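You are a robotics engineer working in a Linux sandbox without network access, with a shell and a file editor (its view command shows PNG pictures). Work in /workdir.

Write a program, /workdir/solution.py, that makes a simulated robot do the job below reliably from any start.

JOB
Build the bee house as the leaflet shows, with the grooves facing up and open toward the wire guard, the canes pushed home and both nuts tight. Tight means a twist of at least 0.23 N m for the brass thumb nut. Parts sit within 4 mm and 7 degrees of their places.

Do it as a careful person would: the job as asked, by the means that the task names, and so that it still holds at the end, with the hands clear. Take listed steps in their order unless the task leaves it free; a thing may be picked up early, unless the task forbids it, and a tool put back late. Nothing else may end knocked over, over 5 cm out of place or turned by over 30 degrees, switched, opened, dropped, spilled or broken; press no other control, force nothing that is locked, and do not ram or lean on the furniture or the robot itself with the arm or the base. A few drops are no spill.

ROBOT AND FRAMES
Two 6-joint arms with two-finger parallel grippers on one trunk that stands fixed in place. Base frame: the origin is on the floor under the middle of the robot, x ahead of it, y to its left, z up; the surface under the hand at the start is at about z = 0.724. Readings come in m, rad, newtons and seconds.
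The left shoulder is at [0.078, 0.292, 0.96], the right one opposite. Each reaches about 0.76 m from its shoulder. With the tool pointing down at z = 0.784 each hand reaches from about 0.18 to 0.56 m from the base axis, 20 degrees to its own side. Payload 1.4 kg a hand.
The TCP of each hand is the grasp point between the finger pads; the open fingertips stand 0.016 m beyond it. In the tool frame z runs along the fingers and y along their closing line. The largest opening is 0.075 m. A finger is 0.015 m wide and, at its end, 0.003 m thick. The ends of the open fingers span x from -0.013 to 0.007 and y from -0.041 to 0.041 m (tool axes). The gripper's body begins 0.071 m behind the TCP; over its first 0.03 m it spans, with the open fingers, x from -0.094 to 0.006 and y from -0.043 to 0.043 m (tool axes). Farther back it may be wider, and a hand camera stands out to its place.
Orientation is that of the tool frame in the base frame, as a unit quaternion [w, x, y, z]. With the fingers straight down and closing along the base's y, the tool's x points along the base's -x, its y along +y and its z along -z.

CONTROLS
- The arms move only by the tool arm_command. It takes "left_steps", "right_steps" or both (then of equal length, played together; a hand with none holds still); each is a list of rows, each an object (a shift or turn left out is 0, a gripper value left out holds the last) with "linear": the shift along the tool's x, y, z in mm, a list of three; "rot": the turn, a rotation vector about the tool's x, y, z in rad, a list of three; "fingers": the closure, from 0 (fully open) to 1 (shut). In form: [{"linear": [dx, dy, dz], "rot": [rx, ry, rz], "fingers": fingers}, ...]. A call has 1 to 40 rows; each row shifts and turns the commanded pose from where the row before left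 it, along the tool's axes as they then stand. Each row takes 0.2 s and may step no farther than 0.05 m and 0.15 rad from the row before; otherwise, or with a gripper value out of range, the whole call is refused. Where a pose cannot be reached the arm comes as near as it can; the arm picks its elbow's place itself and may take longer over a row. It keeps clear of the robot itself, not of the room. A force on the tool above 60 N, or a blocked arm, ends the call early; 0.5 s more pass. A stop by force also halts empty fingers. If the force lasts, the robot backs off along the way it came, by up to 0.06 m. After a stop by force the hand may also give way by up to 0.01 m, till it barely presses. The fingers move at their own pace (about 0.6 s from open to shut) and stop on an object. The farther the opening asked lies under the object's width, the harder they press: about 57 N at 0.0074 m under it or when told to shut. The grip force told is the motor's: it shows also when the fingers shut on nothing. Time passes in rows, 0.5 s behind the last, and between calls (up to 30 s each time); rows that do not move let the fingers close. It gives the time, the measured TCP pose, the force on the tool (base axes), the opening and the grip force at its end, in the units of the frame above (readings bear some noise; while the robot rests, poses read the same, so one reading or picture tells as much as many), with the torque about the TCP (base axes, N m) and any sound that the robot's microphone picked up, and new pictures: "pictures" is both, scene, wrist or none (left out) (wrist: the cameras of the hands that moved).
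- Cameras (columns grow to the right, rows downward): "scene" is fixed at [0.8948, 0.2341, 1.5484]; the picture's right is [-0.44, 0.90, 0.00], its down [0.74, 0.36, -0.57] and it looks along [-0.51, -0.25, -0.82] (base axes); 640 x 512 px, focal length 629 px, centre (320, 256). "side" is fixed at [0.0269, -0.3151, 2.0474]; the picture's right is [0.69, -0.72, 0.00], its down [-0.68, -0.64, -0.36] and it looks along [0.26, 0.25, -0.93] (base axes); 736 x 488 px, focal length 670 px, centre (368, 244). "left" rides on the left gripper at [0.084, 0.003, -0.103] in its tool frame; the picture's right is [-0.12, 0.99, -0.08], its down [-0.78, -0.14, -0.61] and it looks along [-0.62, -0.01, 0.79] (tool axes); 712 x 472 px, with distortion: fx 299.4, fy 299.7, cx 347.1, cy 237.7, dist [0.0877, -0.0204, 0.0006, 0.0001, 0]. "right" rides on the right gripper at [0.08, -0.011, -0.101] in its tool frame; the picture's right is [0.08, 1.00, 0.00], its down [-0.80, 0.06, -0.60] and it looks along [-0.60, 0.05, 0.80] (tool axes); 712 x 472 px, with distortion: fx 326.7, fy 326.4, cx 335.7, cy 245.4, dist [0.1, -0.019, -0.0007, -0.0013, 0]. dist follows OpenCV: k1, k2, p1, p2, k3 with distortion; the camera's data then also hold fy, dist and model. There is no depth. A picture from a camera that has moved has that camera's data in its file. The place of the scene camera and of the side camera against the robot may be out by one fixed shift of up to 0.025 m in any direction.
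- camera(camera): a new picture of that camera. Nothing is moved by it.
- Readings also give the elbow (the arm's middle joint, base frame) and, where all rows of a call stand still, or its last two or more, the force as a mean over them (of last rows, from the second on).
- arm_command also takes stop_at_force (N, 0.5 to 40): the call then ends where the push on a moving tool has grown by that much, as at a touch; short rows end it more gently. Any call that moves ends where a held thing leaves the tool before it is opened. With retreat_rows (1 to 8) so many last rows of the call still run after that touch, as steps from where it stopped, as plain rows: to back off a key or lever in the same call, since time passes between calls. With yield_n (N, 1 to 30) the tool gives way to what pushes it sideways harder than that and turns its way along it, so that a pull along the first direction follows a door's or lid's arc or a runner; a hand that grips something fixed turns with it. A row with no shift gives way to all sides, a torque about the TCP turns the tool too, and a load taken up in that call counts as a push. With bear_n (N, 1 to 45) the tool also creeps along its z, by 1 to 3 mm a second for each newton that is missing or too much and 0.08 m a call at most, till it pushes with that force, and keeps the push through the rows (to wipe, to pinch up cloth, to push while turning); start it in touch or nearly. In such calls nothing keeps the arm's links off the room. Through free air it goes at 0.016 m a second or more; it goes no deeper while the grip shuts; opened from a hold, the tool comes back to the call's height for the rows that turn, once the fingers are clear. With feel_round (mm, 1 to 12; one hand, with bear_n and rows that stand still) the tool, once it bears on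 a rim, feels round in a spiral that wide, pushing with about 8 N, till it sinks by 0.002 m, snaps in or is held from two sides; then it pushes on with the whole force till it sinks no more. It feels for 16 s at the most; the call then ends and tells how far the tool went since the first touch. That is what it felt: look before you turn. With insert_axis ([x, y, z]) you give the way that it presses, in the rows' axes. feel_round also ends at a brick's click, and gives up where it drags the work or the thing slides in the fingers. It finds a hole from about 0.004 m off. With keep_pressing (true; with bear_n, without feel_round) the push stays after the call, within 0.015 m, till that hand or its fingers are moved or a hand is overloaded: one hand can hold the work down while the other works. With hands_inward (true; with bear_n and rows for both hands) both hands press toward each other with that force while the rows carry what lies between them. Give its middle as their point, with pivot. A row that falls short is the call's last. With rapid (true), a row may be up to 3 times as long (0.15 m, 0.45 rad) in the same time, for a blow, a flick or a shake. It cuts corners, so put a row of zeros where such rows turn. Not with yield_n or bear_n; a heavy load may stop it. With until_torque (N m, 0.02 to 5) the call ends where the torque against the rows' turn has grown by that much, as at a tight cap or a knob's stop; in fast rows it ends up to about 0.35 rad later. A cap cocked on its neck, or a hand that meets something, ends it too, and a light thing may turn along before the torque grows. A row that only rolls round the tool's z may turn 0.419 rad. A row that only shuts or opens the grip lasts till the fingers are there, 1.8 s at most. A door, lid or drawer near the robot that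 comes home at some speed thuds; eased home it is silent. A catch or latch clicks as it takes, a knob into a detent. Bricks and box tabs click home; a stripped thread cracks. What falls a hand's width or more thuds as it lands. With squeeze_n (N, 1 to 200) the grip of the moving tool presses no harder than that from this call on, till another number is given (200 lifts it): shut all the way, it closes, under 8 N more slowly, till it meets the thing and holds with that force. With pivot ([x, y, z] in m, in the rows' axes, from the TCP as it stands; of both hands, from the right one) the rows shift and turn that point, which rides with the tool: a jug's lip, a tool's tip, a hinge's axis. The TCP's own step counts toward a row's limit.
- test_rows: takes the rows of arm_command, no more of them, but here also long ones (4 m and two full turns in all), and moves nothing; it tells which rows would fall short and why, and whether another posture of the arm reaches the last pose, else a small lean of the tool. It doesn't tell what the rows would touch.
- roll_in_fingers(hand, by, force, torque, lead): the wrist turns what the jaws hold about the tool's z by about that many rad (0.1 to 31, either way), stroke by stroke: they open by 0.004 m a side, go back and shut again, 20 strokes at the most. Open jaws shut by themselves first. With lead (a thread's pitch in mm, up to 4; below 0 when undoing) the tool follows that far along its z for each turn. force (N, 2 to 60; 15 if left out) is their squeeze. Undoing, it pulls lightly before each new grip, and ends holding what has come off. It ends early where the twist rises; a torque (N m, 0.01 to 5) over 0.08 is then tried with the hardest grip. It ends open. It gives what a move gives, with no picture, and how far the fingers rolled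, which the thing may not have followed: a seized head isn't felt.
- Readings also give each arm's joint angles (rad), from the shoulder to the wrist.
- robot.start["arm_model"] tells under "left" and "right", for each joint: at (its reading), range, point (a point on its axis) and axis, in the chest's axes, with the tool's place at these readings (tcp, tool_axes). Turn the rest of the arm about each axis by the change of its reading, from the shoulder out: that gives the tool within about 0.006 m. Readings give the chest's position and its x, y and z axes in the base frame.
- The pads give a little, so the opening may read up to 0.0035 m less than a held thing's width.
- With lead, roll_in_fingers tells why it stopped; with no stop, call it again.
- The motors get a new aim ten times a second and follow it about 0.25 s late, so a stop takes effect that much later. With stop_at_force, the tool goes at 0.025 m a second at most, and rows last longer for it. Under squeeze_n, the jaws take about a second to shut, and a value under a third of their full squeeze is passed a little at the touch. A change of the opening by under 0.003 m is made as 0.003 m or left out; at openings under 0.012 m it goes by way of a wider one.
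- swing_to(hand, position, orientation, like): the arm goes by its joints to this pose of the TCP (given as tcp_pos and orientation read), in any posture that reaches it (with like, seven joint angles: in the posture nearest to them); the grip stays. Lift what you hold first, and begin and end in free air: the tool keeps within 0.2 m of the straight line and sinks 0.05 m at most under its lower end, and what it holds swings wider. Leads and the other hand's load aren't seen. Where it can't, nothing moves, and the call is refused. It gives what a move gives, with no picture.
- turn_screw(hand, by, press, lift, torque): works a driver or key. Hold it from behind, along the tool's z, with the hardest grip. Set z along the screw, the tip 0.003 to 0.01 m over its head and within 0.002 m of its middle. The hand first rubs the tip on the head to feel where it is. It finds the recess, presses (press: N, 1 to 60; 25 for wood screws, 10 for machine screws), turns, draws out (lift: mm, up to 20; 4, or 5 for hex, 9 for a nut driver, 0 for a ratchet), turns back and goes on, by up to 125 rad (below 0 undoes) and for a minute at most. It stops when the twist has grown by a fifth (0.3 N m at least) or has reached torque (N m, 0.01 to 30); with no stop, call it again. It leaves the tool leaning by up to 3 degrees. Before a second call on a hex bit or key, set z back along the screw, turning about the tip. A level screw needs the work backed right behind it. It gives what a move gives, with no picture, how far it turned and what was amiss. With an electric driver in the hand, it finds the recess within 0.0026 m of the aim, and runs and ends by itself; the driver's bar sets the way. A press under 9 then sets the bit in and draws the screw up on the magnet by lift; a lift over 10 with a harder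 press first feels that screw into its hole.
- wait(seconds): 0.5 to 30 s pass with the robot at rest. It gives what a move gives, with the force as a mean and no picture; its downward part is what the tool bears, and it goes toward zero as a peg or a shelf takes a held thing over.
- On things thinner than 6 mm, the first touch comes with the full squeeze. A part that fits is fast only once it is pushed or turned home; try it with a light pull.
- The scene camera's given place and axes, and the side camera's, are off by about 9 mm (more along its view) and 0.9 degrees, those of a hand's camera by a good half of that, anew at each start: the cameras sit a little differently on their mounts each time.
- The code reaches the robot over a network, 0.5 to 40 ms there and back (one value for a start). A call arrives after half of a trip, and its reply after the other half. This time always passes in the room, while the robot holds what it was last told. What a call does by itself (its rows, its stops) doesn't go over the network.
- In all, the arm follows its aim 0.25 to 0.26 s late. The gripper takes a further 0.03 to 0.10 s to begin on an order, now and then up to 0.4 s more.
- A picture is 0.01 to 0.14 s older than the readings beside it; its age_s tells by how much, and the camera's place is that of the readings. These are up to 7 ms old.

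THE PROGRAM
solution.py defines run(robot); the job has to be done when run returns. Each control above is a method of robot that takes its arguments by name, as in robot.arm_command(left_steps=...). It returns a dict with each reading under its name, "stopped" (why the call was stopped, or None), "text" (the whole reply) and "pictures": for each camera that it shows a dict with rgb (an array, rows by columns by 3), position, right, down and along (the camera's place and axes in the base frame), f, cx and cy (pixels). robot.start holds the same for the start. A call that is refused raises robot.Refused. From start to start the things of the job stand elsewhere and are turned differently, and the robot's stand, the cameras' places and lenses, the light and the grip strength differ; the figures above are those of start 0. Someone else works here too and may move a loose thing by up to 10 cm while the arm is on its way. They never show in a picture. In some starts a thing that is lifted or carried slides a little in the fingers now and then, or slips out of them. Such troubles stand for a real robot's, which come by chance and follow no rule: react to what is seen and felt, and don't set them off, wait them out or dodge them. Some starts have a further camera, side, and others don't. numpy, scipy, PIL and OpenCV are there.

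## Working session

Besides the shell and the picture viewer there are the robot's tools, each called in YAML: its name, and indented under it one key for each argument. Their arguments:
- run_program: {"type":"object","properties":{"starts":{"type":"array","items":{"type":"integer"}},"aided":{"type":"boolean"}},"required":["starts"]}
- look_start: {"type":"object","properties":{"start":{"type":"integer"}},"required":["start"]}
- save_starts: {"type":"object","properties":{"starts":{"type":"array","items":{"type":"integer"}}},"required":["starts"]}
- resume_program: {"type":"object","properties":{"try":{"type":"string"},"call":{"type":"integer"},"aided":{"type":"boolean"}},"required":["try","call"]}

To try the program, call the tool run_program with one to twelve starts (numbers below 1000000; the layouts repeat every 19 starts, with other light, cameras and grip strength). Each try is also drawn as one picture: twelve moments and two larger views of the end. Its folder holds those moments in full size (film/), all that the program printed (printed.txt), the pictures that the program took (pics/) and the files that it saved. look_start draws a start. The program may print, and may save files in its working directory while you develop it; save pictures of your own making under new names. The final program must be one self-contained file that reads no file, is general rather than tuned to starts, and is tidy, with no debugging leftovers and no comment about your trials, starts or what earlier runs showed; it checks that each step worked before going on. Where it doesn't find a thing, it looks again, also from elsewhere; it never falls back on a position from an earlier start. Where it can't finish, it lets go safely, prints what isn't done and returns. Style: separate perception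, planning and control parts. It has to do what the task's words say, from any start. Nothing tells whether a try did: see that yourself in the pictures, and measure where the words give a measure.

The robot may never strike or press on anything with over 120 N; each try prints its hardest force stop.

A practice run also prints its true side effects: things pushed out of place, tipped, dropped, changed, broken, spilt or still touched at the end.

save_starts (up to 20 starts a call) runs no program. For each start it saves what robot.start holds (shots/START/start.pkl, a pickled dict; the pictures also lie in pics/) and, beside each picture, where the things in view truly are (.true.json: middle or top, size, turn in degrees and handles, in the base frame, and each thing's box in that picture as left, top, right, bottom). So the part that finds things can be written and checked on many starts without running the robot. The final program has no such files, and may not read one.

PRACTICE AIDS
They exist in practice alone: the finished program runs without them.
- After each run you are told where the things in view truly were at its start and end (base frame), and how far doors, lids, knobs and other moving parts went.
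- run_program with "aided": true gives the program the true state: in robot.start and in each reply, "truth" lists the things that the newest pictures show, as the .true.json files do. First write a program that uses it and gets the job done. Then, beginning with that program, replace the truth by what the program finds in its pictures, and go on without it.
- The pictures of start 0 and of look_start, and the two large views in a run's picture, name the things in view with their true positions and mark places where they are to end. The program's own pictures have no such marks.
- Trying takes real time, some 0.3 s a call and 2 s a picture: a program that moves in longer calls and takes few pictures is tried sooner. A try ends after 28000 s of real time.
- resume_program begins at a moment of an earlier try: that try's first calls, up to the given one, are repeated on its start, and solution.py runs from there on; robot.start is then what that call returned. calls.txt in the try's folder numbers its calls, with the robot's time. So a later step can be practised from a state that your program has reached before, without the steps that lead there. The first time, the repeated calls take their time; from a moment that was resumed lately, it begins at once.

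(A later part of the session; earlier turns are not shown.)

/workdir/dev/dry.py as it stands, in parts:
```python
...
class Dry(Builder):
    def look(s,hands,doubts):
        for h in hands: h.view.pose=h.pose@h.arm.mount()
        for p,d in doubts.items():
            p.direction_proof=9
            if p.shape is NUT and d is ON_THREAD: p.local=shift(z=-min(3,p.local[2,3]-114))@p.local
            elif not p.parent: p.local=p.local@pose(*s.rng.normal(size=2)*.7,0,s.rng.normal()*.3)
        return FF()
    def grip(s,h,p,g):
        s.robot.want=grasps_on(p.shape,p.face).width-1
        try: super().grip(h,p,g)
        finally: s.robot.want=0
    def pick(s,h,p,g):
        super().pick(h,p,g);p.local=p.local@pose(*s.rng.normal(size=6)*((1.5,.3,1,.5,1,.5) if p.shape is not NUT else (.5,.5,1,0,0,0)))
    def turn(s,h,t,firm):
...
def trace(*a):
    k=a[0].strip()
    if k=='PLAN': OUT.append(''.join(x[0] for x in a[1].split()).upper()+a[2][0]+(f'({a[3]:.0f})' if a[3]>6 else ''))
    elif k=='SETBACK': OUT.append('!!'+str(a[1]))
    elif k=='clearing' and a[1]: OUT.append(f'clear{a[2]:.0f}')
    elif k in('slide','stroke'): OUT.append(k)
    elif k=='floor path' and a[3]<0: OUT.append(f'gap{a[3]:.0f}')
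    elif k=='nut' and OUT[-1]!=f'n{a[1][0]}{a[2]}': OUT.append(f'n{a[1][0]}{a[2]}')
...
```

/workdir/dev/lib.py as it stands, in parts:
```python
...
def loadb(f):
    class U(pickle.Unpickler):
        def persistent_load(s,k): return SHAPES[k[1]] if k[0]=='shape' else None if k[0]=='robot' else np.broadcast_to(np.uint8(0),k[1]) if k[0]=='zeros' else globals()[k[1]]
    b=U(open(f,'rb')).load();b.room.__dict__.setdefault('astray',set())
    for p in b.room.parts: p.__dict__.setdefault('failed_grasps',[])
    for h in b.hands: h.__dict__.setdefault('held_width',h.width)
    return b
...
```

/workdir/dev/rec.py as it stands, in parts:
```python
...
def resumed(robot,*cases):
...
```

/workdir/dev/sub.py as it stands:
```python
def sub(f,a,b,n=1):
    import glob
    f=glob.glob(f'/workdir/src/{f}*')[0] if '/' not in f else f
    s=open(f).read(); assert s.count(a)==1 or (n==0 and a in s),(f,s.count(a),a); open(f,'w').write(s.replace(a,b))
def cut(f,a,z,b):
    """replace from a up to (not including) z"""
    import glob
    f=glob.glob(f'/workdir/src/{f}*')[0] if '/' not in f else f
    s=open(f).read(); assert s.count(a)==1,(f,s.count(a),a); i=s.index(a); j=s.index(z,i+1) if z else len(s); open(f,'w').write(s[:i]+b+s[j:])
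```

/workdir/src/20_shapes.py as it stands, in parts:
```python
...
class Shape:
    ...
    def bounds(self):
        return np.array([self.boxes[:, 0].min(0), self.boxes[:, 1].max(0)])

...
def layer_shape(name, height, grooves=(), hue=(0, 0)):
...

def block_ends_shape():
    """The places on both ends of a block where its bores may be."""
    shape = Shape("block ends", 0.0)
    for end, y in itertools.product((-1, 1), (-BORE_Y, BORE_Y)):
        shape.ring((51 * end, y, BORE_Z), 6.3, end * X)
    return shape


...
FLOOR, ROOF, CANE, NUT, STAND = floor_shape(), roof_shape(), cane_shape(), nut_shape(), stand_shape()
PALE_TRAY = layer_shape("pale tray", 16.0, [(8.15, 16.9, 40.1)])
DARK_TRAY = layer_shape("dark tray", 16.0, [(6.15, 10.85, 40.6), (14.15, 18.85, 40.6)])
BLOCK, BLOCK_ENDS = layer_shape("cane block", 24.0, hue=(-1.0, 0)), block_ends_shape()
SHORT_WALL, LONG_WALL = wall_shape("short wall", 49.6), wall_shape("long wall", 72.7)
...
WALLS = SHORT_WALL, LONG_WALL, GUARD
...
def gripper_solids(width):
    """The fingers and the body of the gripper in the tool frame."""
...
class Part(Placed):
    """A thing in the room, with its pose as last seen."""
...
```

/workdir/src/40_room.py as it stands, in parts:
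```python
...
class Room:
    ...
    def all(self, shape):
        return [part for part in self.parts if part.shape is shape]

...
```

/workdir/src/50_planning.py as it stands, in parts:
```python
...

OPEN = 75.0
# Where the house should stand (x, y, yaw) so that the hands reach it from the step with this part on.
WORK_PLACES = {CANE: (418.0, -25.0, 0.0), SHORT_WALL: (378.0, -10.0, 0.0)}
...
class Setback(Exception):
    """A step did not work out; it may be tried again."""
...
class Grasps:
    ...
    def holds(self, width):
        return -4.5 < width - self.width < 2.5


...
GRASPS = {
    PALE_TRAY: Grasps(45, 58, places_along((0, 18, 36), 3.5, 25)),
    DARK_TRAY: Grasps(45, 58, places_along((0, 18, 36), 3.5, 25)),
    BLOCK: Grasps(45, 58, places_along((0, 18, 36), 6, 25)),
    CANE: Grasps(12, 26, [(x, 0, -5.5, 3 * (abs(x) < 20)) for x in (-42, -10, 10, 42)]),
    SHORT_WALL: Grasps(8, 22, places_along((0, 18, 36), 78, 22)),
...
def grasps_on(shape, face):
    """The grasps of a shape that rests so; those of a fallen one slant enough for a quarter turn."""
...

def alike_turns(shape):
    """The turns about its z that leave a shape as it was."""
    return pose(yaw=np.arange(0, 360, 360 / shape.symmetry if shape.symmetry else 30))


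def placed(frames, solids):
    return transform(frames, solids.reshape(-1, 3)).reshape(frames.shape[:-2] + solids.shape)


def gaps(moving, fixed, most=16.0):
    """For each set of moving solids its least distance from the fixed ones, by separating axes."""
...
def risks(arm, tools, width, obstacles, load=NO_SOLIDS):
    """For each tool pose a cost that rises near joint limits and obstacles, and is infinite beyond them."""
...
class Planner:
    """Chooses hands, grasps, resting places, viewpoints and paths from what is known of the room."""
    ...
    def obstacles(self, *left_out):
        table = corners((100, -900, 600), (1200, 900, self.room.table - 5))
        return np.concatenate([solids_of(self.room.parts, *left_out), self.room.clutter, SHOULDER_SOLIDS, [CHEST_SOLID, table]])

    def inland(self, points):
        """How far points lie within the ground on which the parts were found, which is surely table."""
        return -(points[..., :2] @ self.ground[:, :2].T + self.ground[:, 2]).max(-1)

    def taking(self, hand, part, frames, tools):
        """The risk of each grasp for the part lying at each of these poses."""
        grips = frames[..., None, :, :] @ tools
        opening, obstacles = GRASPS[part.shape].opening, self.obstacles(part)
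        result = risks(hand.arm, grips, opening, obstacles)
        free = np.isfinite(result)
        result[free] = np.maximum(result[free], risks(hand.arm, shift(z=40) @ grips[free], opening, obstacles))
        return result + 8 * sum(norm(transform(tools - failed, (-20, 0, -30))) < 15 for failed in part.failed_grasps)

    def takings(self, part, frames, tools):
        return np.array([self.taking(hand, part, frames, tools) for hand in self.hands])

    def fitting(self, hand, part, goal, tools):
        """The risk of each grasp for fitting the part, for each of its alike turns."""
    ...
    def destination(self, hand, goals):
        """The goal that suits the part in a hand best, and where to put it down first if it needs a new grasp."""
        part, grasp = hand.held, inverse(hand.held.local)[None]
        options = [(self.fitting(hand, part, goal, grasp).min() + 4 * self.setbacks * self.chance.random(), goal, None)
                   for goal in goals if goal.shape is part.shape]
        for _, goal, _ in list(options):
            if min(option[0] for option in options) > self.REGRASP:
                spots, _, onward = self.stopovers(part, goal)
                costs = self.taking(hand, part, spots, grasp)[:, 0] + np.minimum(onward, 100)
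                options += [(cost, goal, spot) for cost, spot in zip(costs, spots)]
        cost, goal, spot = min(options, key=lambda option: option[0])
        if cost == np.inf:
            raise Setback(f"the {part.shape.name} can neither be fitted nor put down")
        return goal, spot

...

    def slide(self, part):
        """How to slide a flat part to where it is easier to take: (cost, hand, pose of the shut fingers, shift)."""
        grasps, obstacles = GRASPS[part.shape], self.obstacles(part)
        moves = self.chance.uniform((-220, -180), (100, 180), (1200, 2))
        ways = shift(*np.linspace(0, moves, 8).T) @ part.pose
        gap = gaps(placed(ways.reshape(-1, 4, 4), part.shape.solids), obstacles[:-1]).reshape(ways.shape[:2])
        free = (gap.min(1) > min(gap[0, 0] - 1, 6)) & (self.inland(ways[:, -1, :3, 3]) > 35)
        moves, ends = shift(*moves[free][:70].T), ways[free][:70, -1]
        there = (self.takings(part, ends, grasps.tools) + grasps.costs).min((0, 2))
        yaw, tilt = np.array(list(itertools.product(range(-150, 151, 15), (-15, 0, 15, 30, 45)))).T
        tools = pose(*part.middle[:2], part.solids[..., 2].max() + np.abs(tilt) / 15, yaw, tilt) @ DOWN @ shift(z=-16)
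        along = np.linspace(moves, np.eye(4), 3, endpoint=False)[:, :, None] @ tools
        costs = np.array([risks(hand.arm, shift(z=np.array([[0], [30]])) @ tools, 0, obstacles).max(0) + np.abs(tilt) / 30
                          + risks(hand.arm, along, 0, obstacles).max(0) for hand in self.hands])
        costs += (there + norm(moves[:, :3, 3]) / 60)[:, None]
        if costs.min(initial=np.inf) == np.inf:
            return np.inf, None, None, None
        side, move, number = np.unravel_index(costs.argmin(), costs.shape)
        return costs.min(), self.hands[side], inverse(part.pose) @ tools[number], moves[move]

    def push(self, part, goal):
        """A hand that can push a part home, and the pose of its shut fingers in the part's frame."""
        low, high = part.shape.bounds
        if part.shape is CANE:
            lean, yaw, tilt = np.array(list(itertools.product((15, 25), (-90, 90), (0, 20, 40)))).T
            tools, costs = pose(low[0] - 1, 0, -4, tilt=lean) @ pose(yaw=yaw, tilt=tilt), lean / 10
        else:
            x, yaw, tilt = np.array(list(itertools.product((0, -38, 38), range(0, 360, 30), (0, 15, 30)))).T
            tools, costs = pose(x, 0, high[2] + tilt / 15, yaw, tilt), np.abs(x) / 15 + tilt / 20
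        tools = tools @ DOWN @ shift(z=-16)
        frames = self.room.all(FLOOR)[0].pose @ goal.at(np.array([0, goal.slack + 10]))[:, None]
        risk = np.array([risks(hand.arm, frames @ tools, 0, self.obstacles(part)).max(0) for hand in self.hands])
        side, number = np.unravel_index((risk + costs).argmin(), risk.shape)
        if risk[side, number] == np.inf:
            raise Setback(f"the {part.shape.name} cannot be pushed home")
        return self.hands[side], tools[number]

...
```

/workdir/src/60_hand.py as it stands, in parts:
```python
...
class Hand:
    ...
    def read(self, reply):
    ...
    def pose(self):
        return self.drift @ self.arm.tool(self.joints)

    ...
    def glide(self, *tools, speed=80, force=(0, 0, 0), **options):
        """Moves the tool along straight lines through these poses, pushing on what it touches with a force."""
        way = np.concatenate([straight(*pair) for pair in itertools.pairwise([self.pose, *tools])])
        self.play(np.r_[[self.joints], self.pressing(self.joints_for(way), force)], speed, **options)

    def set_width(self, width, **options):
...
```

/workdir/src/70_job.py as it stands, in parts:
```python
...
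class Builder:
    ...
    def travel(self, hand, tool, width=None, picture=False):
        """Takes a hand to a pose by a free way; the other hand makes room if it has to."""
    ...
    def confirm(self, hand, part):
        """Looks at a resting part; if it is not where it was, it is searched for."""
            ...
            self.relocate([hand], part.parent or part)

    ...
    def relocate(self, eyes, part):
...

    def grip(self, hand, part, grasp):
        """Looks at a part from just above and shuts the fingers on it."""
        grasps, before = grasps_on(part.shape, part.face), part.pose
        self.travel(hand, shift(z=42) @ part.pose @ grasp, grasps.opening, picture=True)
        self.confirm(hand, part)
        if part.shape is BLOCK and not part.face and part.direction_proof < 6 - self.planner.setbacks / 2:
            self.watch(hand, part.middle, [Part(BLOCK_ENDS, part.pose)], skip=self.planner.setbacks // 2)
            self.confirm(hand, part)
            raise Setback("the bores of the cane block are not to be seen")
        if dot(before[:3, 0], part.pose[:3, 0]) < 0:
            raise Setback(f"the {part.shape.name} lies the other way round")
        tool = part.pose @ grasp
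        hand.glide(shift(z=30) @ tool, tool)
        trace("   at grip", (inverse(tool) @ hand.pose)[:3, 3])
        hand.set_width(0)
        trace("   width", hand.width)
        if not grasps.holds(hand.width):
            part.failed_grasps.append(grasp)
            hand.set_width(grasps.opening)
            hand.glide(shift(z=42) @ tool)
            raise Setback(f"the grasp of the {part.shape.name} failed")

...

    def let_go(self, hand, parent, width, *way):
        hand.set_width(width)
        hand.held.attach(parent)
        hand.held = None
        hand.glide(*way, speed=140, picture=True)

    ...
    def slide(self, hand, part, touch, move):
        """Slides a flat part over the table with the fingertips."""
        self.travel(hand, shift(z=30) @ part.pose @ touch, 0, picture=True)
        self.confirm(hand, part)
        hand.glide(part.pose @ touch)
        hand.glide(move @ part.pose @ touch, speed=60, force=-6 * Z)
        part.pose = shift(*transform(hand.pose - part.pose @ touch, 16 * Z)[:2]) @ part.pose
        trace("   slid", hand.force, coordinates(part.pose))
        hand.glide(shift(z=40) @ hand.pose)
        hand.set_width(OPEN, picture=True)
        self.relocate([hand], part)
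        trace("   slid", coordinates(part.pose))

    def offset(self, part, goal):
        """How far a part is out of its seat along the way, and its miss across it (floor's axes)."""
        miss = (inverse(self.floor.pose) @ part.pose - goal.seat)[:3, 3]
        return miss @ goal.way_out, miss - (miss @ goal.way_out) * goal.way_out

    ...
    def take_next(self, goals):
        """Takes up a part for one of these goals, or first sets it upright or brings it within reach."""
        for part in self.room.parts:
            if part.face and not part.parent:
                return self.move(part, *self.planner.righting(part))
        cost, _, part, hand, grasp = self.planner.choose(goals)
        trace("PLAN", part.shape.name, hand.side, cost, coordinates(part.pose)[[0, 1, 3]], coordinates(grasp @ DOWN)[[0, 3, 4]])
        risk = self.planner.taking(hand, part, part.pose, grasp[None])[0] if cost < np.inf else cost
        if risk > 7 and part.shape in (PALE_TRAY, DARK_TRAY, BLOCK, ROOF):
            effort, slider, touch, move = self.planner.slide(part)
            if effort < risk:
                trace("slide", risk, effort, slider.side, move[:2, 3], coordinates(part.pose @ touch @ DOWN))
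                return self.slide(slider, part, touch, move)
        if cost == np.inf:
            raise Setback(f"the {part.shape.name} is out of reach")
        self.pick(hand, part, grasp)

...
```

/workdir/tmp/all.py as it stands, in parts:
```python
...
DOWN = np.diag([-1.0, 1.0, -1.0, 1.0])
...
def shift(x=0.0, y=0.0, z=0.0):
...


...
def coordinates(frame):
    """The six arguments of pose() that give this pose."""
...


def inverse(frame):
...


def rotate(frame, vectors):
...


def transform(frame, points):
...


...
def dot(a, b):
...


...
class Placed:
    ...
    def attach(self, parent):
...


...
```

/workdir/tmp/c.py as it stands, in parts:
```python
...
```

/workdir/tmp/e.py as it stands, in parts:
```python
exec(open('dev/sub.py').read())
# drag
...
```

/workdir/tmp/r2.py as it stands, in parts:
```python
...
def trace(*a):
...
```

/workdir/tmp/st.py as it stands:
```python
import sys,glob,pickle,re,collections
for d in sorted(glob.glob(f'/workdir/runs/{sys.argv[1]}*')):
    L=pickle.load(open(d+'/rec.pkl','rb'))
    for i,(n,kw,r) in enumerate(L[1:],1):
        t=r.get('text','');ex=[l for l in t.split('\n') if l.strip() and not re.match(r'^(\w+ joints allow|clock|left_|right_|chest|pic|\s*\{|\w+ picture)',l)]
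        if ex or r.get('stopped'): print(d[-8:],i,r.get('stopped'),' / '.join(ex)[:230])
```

```bash
cd /workdir; sed -i "s/|clock|/|taken|clock|/" tmp/st.py; ./sm 052; python3 tmp/st.py 052 | cut -c1-200; ./tr 052_start85 | awk '$1>=64' | grep -v -E 'worth|trim|candidate' | cut -c1-140 | head -50
```

```text
052_start82 | 8:PTl f1 f1 | 21:DTr 
   !!26 the dark tray has been moved | 26:DTr f2 f1 | 42:PTl f1 f1 | 55:DTr f1 f1 | 68:DTl(8) f1 f1 | 81:PTr(9) | 90:PTl f3 f1 | 110:CBl(8) 
   !!112 the bores of the cane block are not to be seen | 112:CBl(9) 
   !!114 the bores of the cane block are not to be seen | 114:CBl(9) | 122:CBl f2 f1 | 138:CBl(inf) slide | 143:CBl(11) | 152:CBr f2 f1 | 169:drag | 178:Cl f1 P | 192:Cl f1 P | 206:Cl f1 P | 220:Cl 
   !!225 the grasp of the cane failed | 225:Cl 
   !!230 the grasp of the cane failed | 230:Cl(6) f1 P P | 248:drag | 256:SWr f1 | 267:SWr f1 | 278:SWr f1 | 289:WGr f1 | 300:LWr(6) f1 P | 315:Rl f1 | 329:Nl f1 | 343:Nl f1 407:N8=0.01 422:N1=0.16 430:N1=0.38 488:N9=0.12 496:N1=0.41 504:N1=0.38
052_start83 | 8:DTr f1 f1 | 20:PTl f1 f1 | 33:DTr f2 f1 | 50:PTl(9) | 59:PTl f1 f1 | 71:PTl(9) | 79:PTl f1 f1 | 91:DTl(9) | 99:DTr f1 f1 | 112:CBl f1 f1 | 125:CBr(8) 
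   !!127 the bores of the cane block are not to be seen | 127:CBr(9) 
   !!129 the bores of the cane block are not to be seen | 129:CBr(9) | 138:CBr f1 f1 | 150:drag | 161:Cl f1 P | 174:Cl f1 P | 187:Cl f1 P | 201:Cl f1 P | 216:drag | 225:SWr f1 | 237:SWr f1 | 248:SWr f1 | 259:WGr f1 P | 274:LWr(6) f1 | 286:Rl(7) | 294:Rl f1 | 309:Nl f2 | 328:Nl(10) | 336:Nr f1 
   !!408 the right hand was held up 418:N12=0.30 427:N1=0.41 480:N8=-0.02 495:N1=0.13 507:N1=0.38 515:N1=0.36
052_start85 | 8:DTr f1 f1 | 20:PTr f1 f1 | 32:DTr(5) f2 f1 | 48:PTl(11) slide | 53:PTl(8) f1 f1 | 66:PTr(29) slide 
   !!74 the pale tray has been moved | 74:PTr(27) slide 
   !!81 the pale tray has been moved | 81:PTr(25) slide 
   !!88 the pale tray has been moved | 88:PTr(30) slide 
   !!95 the pale tray has been moved | 95:PTr(40) slide 
   !!102 the pale tray has been moved | 102:PTr(32) slide 
   !!109 the pale tray has been moved | 109:PTr(31) slide 
   !!116 the pale tray has been moved | 116:PTr(24) slide 
   !!123 the pale tray has been moved
052_start92 | 8:PTl f1 f1 | 21:DTl(10) | 29:DTr f1 f1 | 42:PTl f2 f1 | 59:DTl(10) f1 f1 | 72:PTr(9) f1 f1 | 85:DTr(12) f2 f1 | 101:CBl(9) | 109:CBr f1 f1 | 122:CBl(9) 
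   !!124 the bores of the cane block are not to be seen | 124:CBl(10) 
   !!126 the bores of the cane block are not to be seen | 126:CBl(11) 
   !!128 the bores of the cane block are not to be seen | 128:CBl(9) 
   !!130 the bores of the cane block are not to be seen | 130:CBl(10) 
   !!132 the bores of the cane block are not to be seen | 132:CBl(11) 
   !!134 the bores of the cane block are not to be seen | 134:CBl(12) 
   !!136 the bores of the cane block are not to be seen | 136:CBl(13) 
   !!137 the left hand was held up
_start83 408 stopped in row 19 (right hand): the held thing left the tool; the commanded pose is now the measured one stopped in row 19 (right hand): the held thing left the tool; the commanded pose i
_start92 137 None left hand out of reach, approached as far as the arm can: row 8 (row 8: joint 4 at its end (1 is at the shoulder); short by 0.014 m and 0.017 rad)
64    release -0.50 -0.35 [0.37 0.17 0.00] [-1.1 1.6 -1.0]
66     look l [0.70 -0.35 -0.61] *flor:0.84/334 *paay:0.80/213 daay:0.88/286 roof:0.83/250 shll:0.85/108
66    placed 0.80 [-0.14 0.06 0.43 -0.13 -0.12 -0.13]
66 PLAN pale tray right 28.58 [250.4 -291.1 -6.3] [-33.7 -0.00 -15.0]
66 slide 23.20 2.83 right [-11.9 110.5] [250.3 -291.1 753.4 75.0 -0.00 -0.00]
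68     look r [-0.85 0.03 0.38] *paay:0.91/236 cack:0.84/78 flor:0.81/134 loll:0.70/65 wird:0.42/52
70    slid [0.10 0.30 0.60] [235.9 -181.3 721.3 -6.3 0.05 -0.10]
72     look r [-1.2 0.60 0.24] *paay:0.06/244 daay:0.89/204 flor:0.86/195 wack:0.70/30 paay:0.73/56
73     look r [-0.25 0.50 0.25] flor:0.86/246 daay:0.86/206 paay:0.84/182 roof:0.81/237 cane:0.83/60
74     look r [-0.24 0.22 1.1] flor:0.87/402 daay:0.90/286 paay:0.85/191 roof:0.77/178 cack:0.31/49
74 detect fallen pale tray 86.13 [250.9 -288.3 721.1 -6.1 -0.14 1.7] 721.12
74 SETBACK the pale tray has been moved
74 PLAN pale tray right 26.61 [250.9 -288.3 -6.1] [-33.7 -0.00 -15.0]
74 slide 20.63 2.52 right [-6.5 107.0] [250.9 -288.3 753.1 60.0 0.00 0.00]
75     look r [-1.5 0.46 0.32] *paay:0.90/235 loll:0.78/86 cack:0.90/84 wack:0.75/93 wird:0.55/65
77    slid [-0.60 -0.90 -1.0] [242.6 -182.6 721.3 -6.2 0.03 0.03]
79     look r [-1.4 0.44 0.60] *paay:0.04/243 flor:0.83/297 daay:0.84/92 wack:0.73/58 shll:0.50/24
80     look r [-0.02 0.19 0.54] flor:0.85/268 daay:0.84/232 paay:0.85/184 roof:0.81/239 cane:0.59/58
81     look r [-0.70 0.39 -0.59] flor:0.88/433 daay:0.89/292 paay:0.85/190 roof:0.80/129 loll:0.58/44
81 detect fallen pale tray 88.11 [250.9 -286.9 721.5 -6.2 -0.00 -0.69] 721.12
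81 SETBACK the pale tray has been moved
81 PLAN pale tray right 25.44 [250.9 -286.9 -6.2] [-33.7 -0.00 -15.0]
81 slide 18.52 2.48 right [-12.2 94.5] [250.9 -286.9 753.3 75.0 0.00 0.00]
82     look r [-0.98 -0.29 0.16] *paay:0.90/236 flor:0.82/140 loll:0.66/66 cack:0.86/74 wird:0.49/54
84    slid [-0.20 -0.70 0.40] [236.6 -193.3 721.3 -6.3 0.01 0.03]
86     look r [-0.64 0.13 0.58] *paay:0.07/241 flor:0.81/208 daay:0.85/207 wack:0.77/40 shll:0.46/16
87     look r [0.09 -0.24 0.09] flor:0.85/264 daay:0.84/252 paay:0.87/178 roof:0.81/224 cane:0.55/56
88     look r [0.26 0.02 1.0] cack:0.38/64 flor:0.86/416 daay:0.88/287 paay:0.84/192 roof:0.76/159
88 detect fallen pale tray 125.61 [249.7 -279.8 721.8 -8.4 0.14 -0.52] 721.12
88 SETBACK the pale tray has been moved
88 PLAN pale tray right 29.81 [249.7 -279.8 -8.4] [-33.7 -0.00 -15.0]
88 slide 21.47 2.28 right [-7.3 81.1] [249.7 -279.8 753.5 60.0 0.00 0.00]
89     look r [-1.2 0.22 0.49] *paay:0.90/231 loll:0.75/82 wack:0.74/90 cack:0.90/79 shll:0.72/88
91    slid [-0.80 -1.4 0.50] [240.9 -199.8 721.5 -8.5 0.01 0.03]
93     look r [-0.80 -0.05 0.55] *paay:0.05/245 flor:0.74/276 wack:0.75/57 shll:0.62/33 loll:0.46/26
94     look r [0.06 -0.06 0.19] flor:0.86/286 daay:0.87/272 paay:0.84/186 roof:0.81/221 cane:0.55/55
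95     look r [-1.1 0.09 -1.4] flor:0.87/313 roof:0.85/246 daay:0.83/221 cack:0.79/129 paay:0.79/88
95 detect fallen pale tray 104.91 [249.2 -273.2 720.6 -8.0 -0.33 0.28] 721.12
95 SETBACK the pale tray has been moved
95 PLAN pale tray right 39.63 [249.2 -273.2 -8.0] [-33.7 -0.00 -15.0]
95 slide 30.21 2.12 right [-9.0 79.3] [249.2 -273.2 752.9 75.0 0.00 0.00]
96     look r [-0.52 -0.05 -0.07] *paay:0.91/237 flor:0.85/176 daay:0.88/188 loll:0.64/58 wack:0.74/60
98    slid [0.60 -0.70 0.60] [236.9 -195.1 720.9 -8.1 0.00 0.01]
100     look r [-0.45 0.23 0.91] *paay:0.06/244 flor:0.82/197 daay:0.86/197 wack:0.79/40 shll:0.43/16
101     look r [0.37 0.15 0.17] flor:0.85/265 daay:0.85/254 paay:0.84/177 roof:0.81/221 cane:0.53/56
102     look r [0.17 0.28 0.98] cack:0.25/65 flor:0.87/418 daay:0.88/285 paay:0.85/192 roof:0.75/152
102 detect fallen pale tray 135.47 [248.7 -270.1 721.3 -7.9 -0.78 0.67] 721.12
102 SETBACK the pale tray has been moved
102 PLAN pale tray right 31.50 [248.7 -270.1 -7.9] [-15.7 -0.00 -15.0]
102 slide 20.77 2.12 right [-6.7 83.6] [248.7 -270.1 753.2 60.0 0.00 0.00]
```

```bash
cd /workdir; ./py tmp/c.py 052_start85 49 52 | cut -c1-120;  ./py tmp/c.py 052_start85 68 71 | cut -c1-120; grep -h -E ' slid|slide ' runs/05*/trace.txt | cut -c1-100 | grep -v '\[25[0-9]\.. -2[6-9]' | awk '{printf "%s%s",$0,($2=="slid" && NF<9)?"\n":" | "}' | cut -c1-250; ./ov 052_start85 0.5 o0068_r o0072_r
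```

```text
49 r 19 150.1 [243.1, -156.0, 782.8] [0.8, -1.0, -0.1] [0.02, 0.03, -0.02] 0.0  []
50 r 5 151.8 [242.6, -157.9, 750.5] [-0.4, 0.0, 1.9] [-0.02, -0.02, -0.06] 0.0  []
51 r 5 153.4 [244.9, -164.4, 749.6] [-0.8, 1.0, 2.0] [-0.01, 0.01, -0.03] 0.0  []
52 r 6 155.1 [246.0, -165.2, 788.7] [0.6, 1.2, 0.2] [-0.03, -0.03, 0.0] 0.0  []
68 r 17 205.7 [252.2, -290.4, 780.6] [2.6, -0.4, 0.1] [-0.01, 0.02, 0.01] 0.0  []
69 r 5 207.4 [252.6, -292.3, 751.4] [-0.4, -0.7, 0.4] [-0.02, -0.01, -0.02] 0.0  []
70 r 18 211.5 [240.3, -178.5, 746.8] [0.1, 0.3, 0.6] [0.01, -0.02, -0.01] 0.0  []
71 r 6 213.3 [241.9, -178.5, 787.8] [0.0, 0.8, -0.9] [-0.01, -0.03, 0.03] 0.0  []
76 slide 9.67 1.27 left [43.8 41.1] [246.0 135.5 771.6 -60.0 -0.00 -0.00] | 79    slid [-0.50 -0.40 -0.10] [287.4 163.3 735.5 -0.04 -0.91 4.3] | 126 slide 12.57 1.65 right [19.2 49.5] [236.3 -256.2 754.4 75.0 -0.00 -0.00] | 129    slid [-1.2 -2.7 5.2
151 slide inf 9.10 right [-9.2 -19.4] [472.2 -414.0 754.7 -0.00 0.00 0.00] | 154    slid [1.2 1.8 4.9] [467.0 -426.4 722.4 -177.0 -0.09 0.06] | 156    slid [468.5 -424.5 722.3 -177.7 -0.08 0.08]
70 slide 8.48 1.19 right [5.6 -28.0] [262.2 -345.4 758.9 75.0 -0.00 0.00] | 73    slid [-0.30 2.0 9.1] [263.2 -369.0 726.8 40.0 -0.07 -0.14] | 75    slid [264.3 -368.1 726.7 40.4 -0.11 -0.17]
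87 slide inf 4.90 right [84.0 123.7] [194.2 -501.2 759.1 -120.0 -15.0 -0.00] | 88 slide inf 4.30 right [59.8 143.6] [196.2 -497.7 758.7 -105.0 0.00 -0.00] | 91    slid [-0.70 -2.4 7.0] [253.8 -359.6 726.6 -37.6 -0.10 0.00] | 93    slid [255.2 -362.8 
93 slide 9.13 1.79 right [42.4 -31.2] [255.3 -362.8 758.7 90.0 0.00 0.00] | 97    slid [-1.1 1.4 7.0] [280.4 -388.5 726.7 -37.5 -0.08 0.01] | 99    slid [281.2 -390.4 726.6 -37.9 -0.01 0.01]
138 slide inf 4.64 left [-54.4 41.4] [625.6 361.9 757.4 -0.00 30.0 -0.00] | 141    slid [2.0 -1.8 4.0] [583.5 394.2 717.3 -87.6 -0.18 0.13] | 143    slid [585.5 391.6 717.6 -88.5 -0.14 0.13]
48 slide 9.70 0.96 right [2.6 -10.6] [238.7 -159.9 753.3 75.0 0.00 -0.00] | 51    slid [-0.80 1.0 2.0] [240.8 -166.9 721.4 -168.9 0.07 -0.07] | 53    slid [239.7 -161.6 721.4 -167.9 0.07 -0.12]
70    slid [0.10 0.30 0.60] [235.9 -181.3 721.3 -6.3 0.05 -0.10] | 77    slid [-0.60 -0.90 -1.0] [242.6 -182.6 721.3 -6.2 0.03 0.03] | 84    slid [-0.20 -0.70 0.40] [236.6 -193.3 721.3 -6.3 0.01 0.03] | 88 slide 21.47 2.28 right [-7.3 81.1] [249.7 -2
```

View /workdir/tmp/a.png

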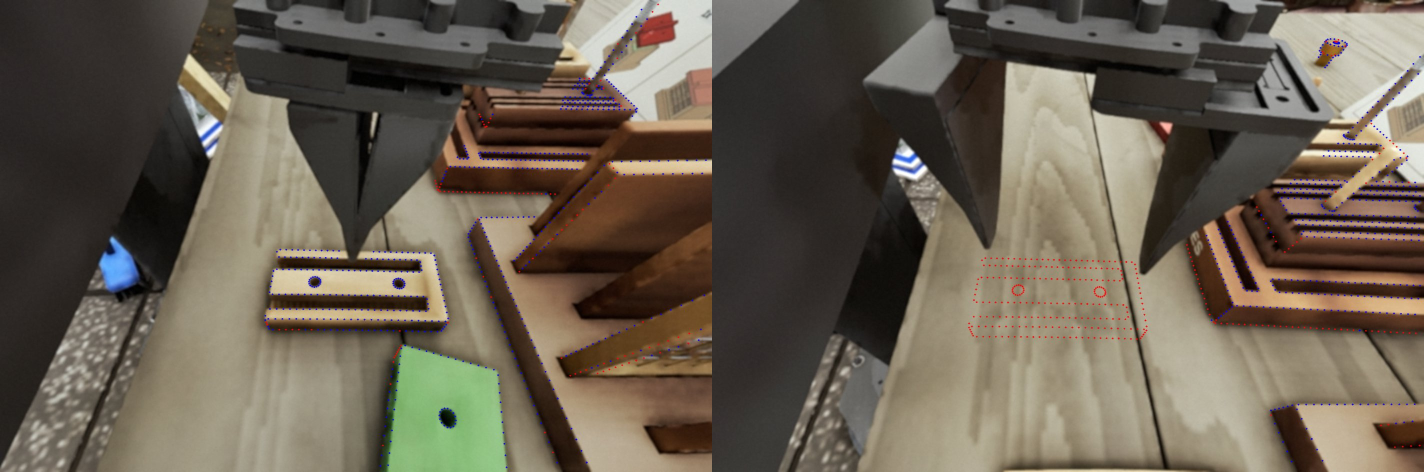

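```bash
cd /workdir; cat > tmp/ed.py <<'E'
exec(open('dev/sub.py').read())
sub('70','''        hand.glide(part.pose @ touch)
        hand.glide(move @ part.pose @ touch, speed=60, force=-6 * Z)
''','''        hand.glide(part.pose @ touch)
        for push in range(6, 21, 3):
            hand.glide(part.pose @ touch, force=-push * Z)
            trace("   pressed", push, hand.force)
            if hand.force[2] > 6:
                break
        hand.glide(move @ part.pose @ touch, speed=60, force=-push * Z)
''')
E
python3 tmp/ed.py; cat > dev/e12.py <<'E'
def main(robot):
    b=resumed(robot,('052_start85',66));goals=[g for g in b.steps if g][0]
    try:
        b.take_next(goals)
    except Setback as e: trace('SETBACK',e)
E
./mk e12; sed -n '66,69p' runs/052_start85/calls.txt | cut -c1-100
```

```text
2423 solution.py
66 193.4 s arm_command
67 201.5 s arm_command
68 205.7 s arm_command
69 207.4 s arm_command
```

resume_program:
  try: "052_start85"
  call: 66

```text
start 85: the program ran to its end; ended at 235 s after 13 calls; force stops 0; side effects: none; picture: runs/053_start85/film.png
truly, at the start (base frame, m): bee house floor middle [0.424, -0.13, 0.78], turned -97.0 degrees; pale nest tray middle [0.259, -0.292, 0.725], turned -96.0 degrees; pale nest tray middle [0.265, 0.044, 0.725], turned -95.0 degrees; pale nest tray middle [0.247, -0.161, 0.725], turned 101.0 degrees; dark nest tray middle [0.256, 0.113, 0.725], turned -94.0 degrees; dark nest tray middle [0.232, -0.502, 0.725], turned 18.0 degrees; dark nest tray middle [0.249, -0.032, 0.725], turned 73.0 degrees; cane block middle [0.279, -0.387, 0.729], turned 160.0 degrees; cane block middle [0.242, 0.201, 0.729], turned -96.0 degrees; bamboo cane middle [0.471, 0.281, 0.729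], turned -94.0 degrees; bamboo cane middle [0.468, 0.249, 0.729], turned -94.0 degrees; bamboo cane middle [0.466, 0.216, 0.729], turned -94.0 degrees; bamboo cane middle [0.464, 0.184, 0.729], turned -94.0 degrees; short wall middle [0.43, -0.268, 0.768], turned -4.0 degrees; long wall middle [0.428, -0.296, 0.768], turned -4.0 degrees; short wall middle [0.426, -0.324, 0.768], turned -4.0 degrees
truly, at the end (base frame, m): bee house floor middle [0.424, -0.13, 0.78], turned -97.0 degrees; pale nest tray middle [0.258, -0.289, 0.725], turned -97.0 degrees; pale nest tray middle [0.431, -0.097, 0.751], turned -97.0 degrees; pale nest tray middle [0.432, -0.096, 0.767], turned -97.0 degrees; dark nest tray middle [0.424, -0.165, 0.767], turned -96.0 degrees; dark nest tray middle [0.232, -0.502, 0.725], turned 18.0 degrees; dark nest tray middle [0.423, -0.165, 0.751], turned -96.0 degrees; cane block middle [0.279, -0.387, 0.729], turned 160.0 degrees; cane block middle [0.242, 0.201, 0.729], turned -96.0 degrees; bamboo cane middle [0.471, 0.281, 0.729], turned -94.0 degrees; bamboo cane middle [0.468, 0.249, 0.729], turned -94.0 degrees; bamboo cane middle [0.466, 0.216, 0.729], turned -94.0 degrees; bamboo cane middle [0.464, 0.184, 0.729], turned -94.0 degrees; short wall middle [0.43, -0.268, 0.768], turned -4.0 degrees; long wall middle [0.428, -0.296, 0.768], turned -4.0 degrees; short wall middle [0.426, -0.324, 0.768], turned -4.0 degrees
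real 52 in calls 42 calls 14
```

```bash
cd /workdir; ./tr 053 | grep -v -E 'worth|trim|candidate' | cut -c1-140; ./py tmp/c.py $(ls runs | grep ^053) 1 12 | cut -c1-100
```

```text
0 resumed 052_start85 66
0 PLAN pale tray right 28.58 [250.4 -291.1 -6.3] [-33.7 -0.00 -15.0]
0 slide 23.20 2.83 right [-11.9 110.5] [250.3 -291.1 753.4 75.0 -0.00 -0.00]
2     look r [-1.2 0.04 -0.02] *paay:0.90/237 cack:0.85/79 flor:0.81/133 loll:0.72/64 wird:0.48/52
4    pressed 6 [-1.4 -1.2 5.0]
5    pressed 9 [0.40 0.20 3.0]
6    pressed 12 [1.0 -0.70 4.5]
7    pressed 15 [-0.80 -0.80 9.4]
8    slid [-1.1 0.30 -0.40] [229.8 -180.4 721.3 -6.4 0.06 -0.10]
10     look r [-1.4 0.53 0.69] *paay:0.05/242 flor:0.84/173 daay:0.86/158 paay:0.76/58 wack:0.79/25
11     look r [-0.13 0.38 0.24] flor:0.88/228 daay:0.85/203 roof:0.82/231 paay:0.87/169 cane:0.83/60
13     look r [-0.18 -0.15 0.25] flor:0.89/507 daay:0.88/307 paay:0.88/183 cack:0.78/123 wack:0.81/108
13 detect fallen pale tray 92.69 [250.3 -288.0 721.0 -6.6 0.76 -0.45] 721.12
13 SETBACK the pale tray has been moved
1 l 23 201.9 [181.1, 339.8, 986.1] [0.4, -0.4, 0.6] [0.0, -0.01, 0.04] 0.0521  []
2 r 17 206.1 [252.3, -290.2, 780.5] [-0.5, 1.2, 0.2] [0.0, -0.02, -0.03] 0.0  []
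3 r 5 207.8 [253.2, -292.3, 750.9] [-0.6, 0.2, 0.6] [0.02, -0.02, -0.03] 0.0  []
4 r 4 209.2 [251.0, -290.3, 749.6] [-1.4, -1.2, 5.0] [0.02, 0.0, 0.03] 0.0  []
5 r 4 210.5 [251.1, -290.4, 749.7] [0.4, 0.2, 3.0] [-0.01, 0.0, 0.02] 0.0  []
6 r 4 211.8 [251.0, -290.7, 749.6] [1.0, -0.7, 4.5] [-0.04, 0.03, -0.03] 0.0  []
7 r 5 213.4 [250.8, -289.9, 749.2] [-0.8, -0.8, 9.4] [-0.03, -0.02, 0.01] 0.0  []
8 r 18 217.5 [234.9, -177.8, 740.6] [-1.1, 0.3, -0.4] [-0.01, 0.01, 0.02] 0.0  []
9 r 6 219.3 [236.0, -178.3, 782.1] [0.0, -0.1, -0.5] [0.03, -0.04, 0.02] 0.0  []
10 r 1 220.4 [236.9, -178.0, 782.9] [-0.3, -0.4, -1.3] [0.02, -0.03, -0.06] 0.0749  []
11 r 14 224.5 [264.1, -239.1, 886.9] [0.4, -0.1, 1.0] [-0.03, -0.02, -0.01] 0.0749  []
12 r 40 233.8 [245.4, -204.4, 912.5] [0.3, 0.6, 0.6] [-0.06, 0.04, 0.02] 0.0749  []
```

```bash
cd /workdir; cat > tmp/sk.py <<'E'
exec(open('dev/lib.py').read())
FL=(PALE_TRAY,DARK_TRAY,BLOCK,ROOF)
def cases(ss):
  for s in ss:
    b=loadb(f'tmp/b{s}.pkl');P=b.planner;R=b.room;P.ground=Planner(R,b.hands).ground
    if s==11: R.parts.append(Part(DARK_TRAY,pose(471.2,-413.5,R.table,-177.3)))
    hard=[]
    for it in range(3):
        for p in [p for p in R.parts if p.shape in FL[:2]]:
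            if P.takings(p,p.pose,GRASPS[p.shape].tools).min()<7 and len(R.all(p.shape))>1: R.parts.remove(p)
    for sh in (FL[:2],FL[2:3],FL[3:]):
        for p in [p for p in R.parts if p.shape in sh]:
            r=P.takings(p,p.pose,GRASPS[p.shape].tools).min()
            if r>7: yield s,b,p,r
        R.parts=[p for p in R.parts if p.shape not in sh]
def skew(b,p):
    P=b.planner;best=[];G=GRASPS[p.shape];ob=P.obstacles(p)
    for a in (-34,-23,-12,12,23,34):
        pad=transform(G.tools,9*Z)*[1,1,0];fr=p.pose@shift(*pad.T)@pose(yaw=a)@shift(*-pad.T)
        g=gaps(placed(fr,p.shape.solids),ob[:-1]);w=min(G.width/np.cos(np.radians(a))+20*np.tan(np.radians(abs(a)))+11,75)
        r=np.array([np.maximum(risks(h.arm,fr@G.tools,w,ob),risks(h.arm,shift(z=40)@fr@G.tools,w,ob)) for h in b.hands])+np.where(g>1,0,99)
        best.append(r.min())
    return np.array(best)
def push(b,p):
    P=b.planner;G=GRASPS[p.shape];ob=P.obstacles(p);out=[]
    yaw,tilt=np.array(list(itertools.product(range(-150,151,15),(-30,-15,0,15,30,45)))).T
    for k in range(4):
      o=[]
      for da in (-15,0,15):
        d=rotate(pose(yaw=90*k+da),X);back=p.shape.bounds[1,k%2]/np.cos(np.radians(da))+12;dw=rotate(p.pose,d)
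        ds=np.arange(0,200,20.);mv=shift(*np.outer(ds,dw).T);fr=mv@p.pose
        g=np.minimum.accumulate(gaps(placed(fr,p.shape.solids),ob[:-1]));ok=(g>min(g[0]-1,6))&(P.inland(fr[:,:3,3])>np.minimum(P.inland(p.middle),30)-1)
        t=pose(*(p.middle-back*dw)[:2],b.room.table+4+np.abs(tilt)/9,yaw,tilt)@DOWN@shift(z=-16)
        n=ok.sum() if ok.all() else ok.argmin()
        if n<2: o.append((np.inf,0));continue
        there=(P.takings(p,fr[:n],G.tools)+G.costs).min((0,2))
        al=np.array([np.maximum(np.maximum.accumulate(risks(h.arm,mv[:n,None]@t,0,ob),0),risks(h.arm,shift(z=40)@t,0,ob)) for h in b.hands]).min((0,2))
        o.append(((there+al).min(),ds[(there+al).argmin()]))
      out.append('%.0f@%d'%min(o))
    return out
if __name__=='__main__':
  for s,b,p,r in cases(map(int,sys.argv[1:])): print(s,p.shape.name,coordinates(p.pose)[[0,1,3]].round(),round(r,0),'skew',skew(b,p).round(),'push',*push(b,p),flush=True)
E
./py tmp/sk.py $(seq 0 9) > tmp/o1 & ./py tmp/sk.py $(seq 10 18) > tmp/o2; wait; cat tmp/o1 tmp/o2
```

```text
0 dark tray [ 273. -377.  -22.] inf skew [ 0.  8. inf inf  6.  0.] push inf@0 1@60 inf@0 inf@0
3 pale tray [ 262. -375.  126.] inf skew [ 0.  0.  0. inf inf inf] push inf@0 inf@0 4@20 inf@0
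4 roof [584.  30.  71.] 10.0 skew [ 99.  99.   3.  inf   2. 100.] push inf@0 5@60 3@20 11@0
6 cane block [632. 362. -87.] inf skew [ 1.  2. inf inf  2.  0.] push inf@0 inf@0 inf@0 inf@0
9 pale tray [ 253. -290.   -6.] inf skew [108.  inf  inf  inf  inf  inf] push inf@0 1@120 inf@0 inf@0
11 pale tray [ 237. -255.  -19.] 16.0 skew [ 0.  5. 16.  7.  4.  0.] push 6@40 1@100 10@20 3@20
11 dark tray [ 471. -414. -177.] inf skew [inf inf inf inf inf inf] push 8@60 inf@0 inf@0 inf@0
15 pale tray [ 262. -345.   40.] 9.0 skew [ 3.  3. 18.  0.  0.  0.] push 4@40 1@100 1@60 1@40
15 dark tray [ 196. -496.  -38.] inf skew [ 0.  7. inf  0.  0.  0.] push inf@0 inf@0 inf@0 inf@0
16 dark tray [ 224. -301.   31.] inf skew [inf inf inf  5.  0.  0.] push 32@20 3@60 10@40 1@120
```

```bash
cd /workdir; cp -r src /tmp/src_bak2; grep -n -A9 'def block_ends_shape' src/20*; cat > tmp/ed.py <<'E'
exec(open('dev/sub.py').read())
cut('20','def block_ends_shape','\n\ndef ','')
sub('20','''BLOCK, BLOCK_ENDS = layer_shape("cane block", 24.0, hue=(-1.0, 0)), block_ends_shape()''','''BLOCK = layer_shape("cane block", 24.0, hue=(-1.0, 0))''')
sub('20','\n\n\n\n\ndef ','\n\n\ndef ')
sub('50','''def alike_turns(shape):''','''def swivel(grasps, skew):
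    """The turn, in a part's frame, about the upright through the finger pads of each grasp."""
    pads = transform(grasps, 9 * Z)
    return shift(*pads.T) @ pose(yaw=skew) @ shift(*-pads.T)


def opening_for(shape, skew):
    return GRASPS[shape].opening + 0.6 * abs(skew)


def alike_turns(shape):''')
sub('50','''    def taking(self, hand, part, frames, tools):''','''    def taking(self, hand, part, frames, tools, skew=0):''')
sub('50','''        opening, obstacles = GRASPS[part.shape].opening, self.obstacles(part)''','''        opening, obstacles = opening_for(part.shape, skew), self.obstacles(part)''')
sub('50','''    def takings(self, part, frames, tools):
        return np.array([self.taking(hand, part, frames, tools) for hand in self.hands])''','''    def takings(self, part, frames, tools, skew=0):
        return np.array([self.taking(hand, part, frames, tools, skew) for hand in self.hands])''')
cut('50','    def slide(self, part):','    def push(self','''    def skewed_grasp(self, part):
        """The best grasp askew, which turns a flat part as the fingers shut: (cost, hand, grasp, skew)."""
        grasps, options = GRASPS[part.shape], []
        for skew in (-28, -21, -14, 14, 21, 28):
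            turns = swivel(grasps.tools, skew)
            gap = gaps(placed(part.pose @ turns, part.shape.solids), self.obstacles(part)[:-1])
            costs = self.takings(part, part.pose, turns @ grasps.tools, skew) + grasps.costs + 6 * np.exp(-gap / 3)
            side, number = np.unravel_index(costs.argmin(), costs.shape)
            options.append((costs.min() + abs(skew) / 14, self.hands[side], turns[number] @ grasps.tools[number], skew))
        return min(options, key=lambda option: option[0])

    def shove(self, part):
        """How to push a flat part to where it is easier to take: (cost, hand, tool pose behind it, its run-up, shift)."""
        grasps, obstacles, options = GRASPS[part.shape], self.obstacles(part), []
        yaw, tilt, back = np.array(list(itertools.product((0, 180), range(-30, 51, 10), (15, 22, 30)))).T
        distances = np.arange(0, 200, 15)
        for side, slant in itertools.product(range(4), (-12, 0, 12)):
            frame, depth = part.pose @ pose(*part.shape.bounds.mean(0)[:2], yaw=90 * side), np.ptp(part.shape.bounds[:, side % 2]) / 2
            heading = rotate(frame @ pose(yaw=slant), X)
            moves = shift(*np.outer(heading, distances))
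            tools = frame @ pose(-depth - back, -(depth + back) * np.radians(slant), 5 + np.abs(tilt) / 9, yaw, tilt) @ DOWN @ shift(z=-16)
            gap, inland = gaps(placed(moves, part.solids), obstacles[:-1]), self.inland(transform(moves, part.middle))
            moves = moves[np.logical_and.accumulate((gap > min(gap[0] - 1, 6)) & (inland > min(inland[0] - 1, 30)))]
            there = (self.takings(part, moves @ part.pose, grasps.tools) + grasps.costs).min((0, 2))
            for hand in self.hands:
                first = risks(hand.arm, shift(z=np.array([[0], [40]])) @ tools, FORK, self.obstacles()).max(0)
                along = np.maximum.accumulate(np.maximum(risks(hand.arm, moves[:, None] @ tools, FORK, obstacles), first))
                costs = along + (np.abs(tilt) + back) / 40 + (there + distances[:len(moves)] / 60)[:, None]
                last, number = np.unravel_index(costs.argmin(), costs.shape)
                run_up = gaps(placed(tools[[number]], gripper_solids(FORK)), part.solids, 40.0)[0]
                options.append((costs.min(), hand, inverse(part.pose) @ tools[number], shift(*run_up * heading), moves[last]))
        return min(options, key=lambda option: option[0])

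''')
sub('50','OPEN = 75.0\n','OPEN, FORK = 75.0, 24.0\n')
sub('50','''        """The goal that suits the part in a hand best, and where to put it down first if it needs a new grasp."""
        part, grasp = hand.held, inverse(hand.held.local)[None]
        options = [(self.fitting(hand, part, goal, grasp).min() + 4 * self.setbacks * self.chance.random(), goal, None)
''','''        """The goal that suits the part in a hand best, and where to put it down first for a new grasp or a closer look."""
        part, grasp = hand.held, inverse(hand.held.local)[None]
        doubt = 50 * (part.shape is BLOCK and part.direction_proof < 6 - self.setbacks / 2)
        options = [(self.fitting(hand, part, goal, grasp).min() + doubt + 4 * self.setbacks * self.chance.random(), goal, None)
''')
cut('70','    def grip(self','    def let_go(self','''    def grip(self, hand, part, grasp, skew=0):
        """Looks at a part from just above and shuts the fingers on it."""
        opening, before = opening_for(part.shape, skew), part.pose
        self.travel(hand, shift(z=42) @ part.pose @ grasp, opening, picture=True)
        self.confirm(hand, part)
        if dot(before[:3, 0], part.pose[:3, 0]) < 0:
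            raise Setback(f"the {part.shape.name} lies the other way round")
        tool = part.pose @ grasp
        hand.glide(shift(z=30) @ tool, tool)
        trace("   at grip", (inverse(tool) @ hand.pose)[:3, 3])
        hand.set_width(0)
        trace("   width", hand.width)
        if not grasps_on(part.shape, part.face).holds(hand.width):
            part.failed_grasps.append(grasp)
            hand.set_width(opening)
            hand.glide(shift(z=42) @ tool)
            raise Setback(f"the grasp of the {part.shape.name} failed")

    def pick(self, hand, part, grasp, skew=0):
        self.grip(hand, part, grasp, skew)
        hand.held, hand.held_width, part.pose = part, hand.width, part.pose @ swivel(grasp, skew)
        part.attach(hand)
        part.local = shift(y=-transform(inverse(hand.pose), part.middle)[1]) @ part.local
        unsure = bool(skew) or part.shape is BLOCK
        hand.glide(shift(z=100 if part.shape in WALLS else 35) @ hand.pose, speed=120, picture=unsure)
        if unsure:
            self.look([hand], {})

''')
cut('70','    def slide(self','    def offset(self','''    def shove(self, hand, part, touch, run_up, move):
        """Pushes a flat part over the table with both fingertips."""
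        self.travel(hand, shift(z=40) @ part.pose @ touch, FORK, picture=True)
        self.confirm(hand, part)
        tool = part.pose @ touch
        hand.glide(shift(z=30) @ tool, tool)
        hand.glide(move @ run_up @ tool, speed=60)
        part.pose = shift(*transform(hand.pose - run_up @ tool, 16 * Z)[:2]) @ part.pose
        trace("   slid", hand.force, coordinates(part.pose))
        hand.glide(part.pose @ touch, shift(z=40) @ part.pose @ touch, picture=True)
        self.relocate([hand], part)
        trace("   slid", coordinates(part.pose))

''')
cut('70','''            effort, slider, touch, move = self.planner.slide(part)''','''        if cost == np.inf:''','''            remedies = {self.pick: self.planner.skewed_grasp(part), self.shove: self.planner.shove(part)}
            remedy, (effort, helper, *plan) = min(remedies.items(), key=lambda item: item[1][0])
            if effort < risk:
                trace("slide", remedy.__name__, risk, effort, helper.side, plan[-1][:2, 3] if len(plan) > 2 else plan[-1], coordinates(part.pose @ plan[0] @ DOWN))
                return remedy(helper, part, *plan)
''')
E
python3 tmp/ed.py; sed -i "s/def grip(s,h,p,g):/def grip(s,h,p,g,k=0):/; s/super().grip(h,p,g)/super().grip(h,p,g,k)/; s/def pick(s,h,p,g):/def pick(s,h,p,g,k=0):/; s/super().pick(h,p,g)/super().pick(h,p,g,k)/; s/elif k in('slide','stroke'): OUT.append(k)/elif k in('slide','stroke'): OUT.append(k if k=='stroke' else f'{a[1]}{a[3]:.0f}')/" dev/dry.py; sed -i "s/out.append('slide')/out.append(w[2])/" sm
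cat > tmp/sk2.py <<'E'
__name__='x'
exec(open('tmp/sk.py').read())
for s,b,p,r in cases(map(int,sys.argv[1:])):
    t=time.time();a=b.planner.skewed_grasp(p);c=b.planner.shove(p)
    print(s,p.shape.name,round(r,0),'skew',round(a[0],1),a[3],'shove',round(c[0],1),coordinates(p.pose@c[2]@DOWN).round(),c[3][:2,3].round(),c[4][:2,3].round(),round(time.time()-t),flush=True)
E
./py tmp/sk2.py 0 3 4 6 9 > tmp/o1 & ./py tmp/sk2.py 11 15 16; wait; cat tmp/o1
```

```text
153:def block_ends_shape():
154-    """The places on both ends of a block where its bores may be."""
155-    shape = Shape("block ends", 0.0)
156-    for end, y in itertools.product((-1, 1), (-BORE_Y, BORE_Y)):
157-        shape.ring((51 * end, y, BORE_Z), 6.3, end * X)
158-    return shape
159-
160-
161-def wall_shape(name, half_length, wired=False):
162-    shape = Shape(name, 90.0, symmetry=2)
11 pale tray 16.0 skew 3.7 -28 shove 2.5 [ 220. -305.  744.   71.    0.   -0.] [ 3. 10.] [10. 28.] 2
11 dark tray inf skew inf -28 shove inf [ 529. -424.  745. -177.  -30.    0.] [ 8. -1.] [-0.  0.] 1
15 pale tray 9.0 skew 1.3 14 shove 2.0 [ 292. -368.  748.  -50.   -0.    0.] [-7.  5.] [-12.   9.] 2
15 dark tray inf skew 1.4 14 shove 35.6 [ 137. -450.  750.  -38.  -20.    0.] [ 2. -1.] [ 24. -18.] 1
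16 dark tray inf skew 2.7 28 shove inf [ 168. -319.  747.   31.  -30.    0.] [-7. -3.] [0. 0.] 1
0 dark tray inf skew 4.8 -28 shove 1.7 [ 251. -408.  748. -112.    0.   -0.] [5. 7.] [25. 37.] 1
3 pale tray inf skew 1.5 -14 shove 5.8 [ 224. -417.  751.   36.   10.   -0.] [10. 12.] [10. 11.] 1
4 roof 10.0 skew 9.0 21 shove 12.5 [489.  80. 747. -19.  10.  -0.] [ 9. -5.] [ 0. -0.] 0
6 cane block inf skew 4.2 -28 shove 8.0 [674. 364. 739.   3.  40.   0.] [-7. -0.] [-45.  -2.] 0
9 pale tray inf skew inf -28 shove 10.2 [ 236. -341.  743.   84.   -0.   -0.] [ 3. 10.] [14. 43.] 1
```

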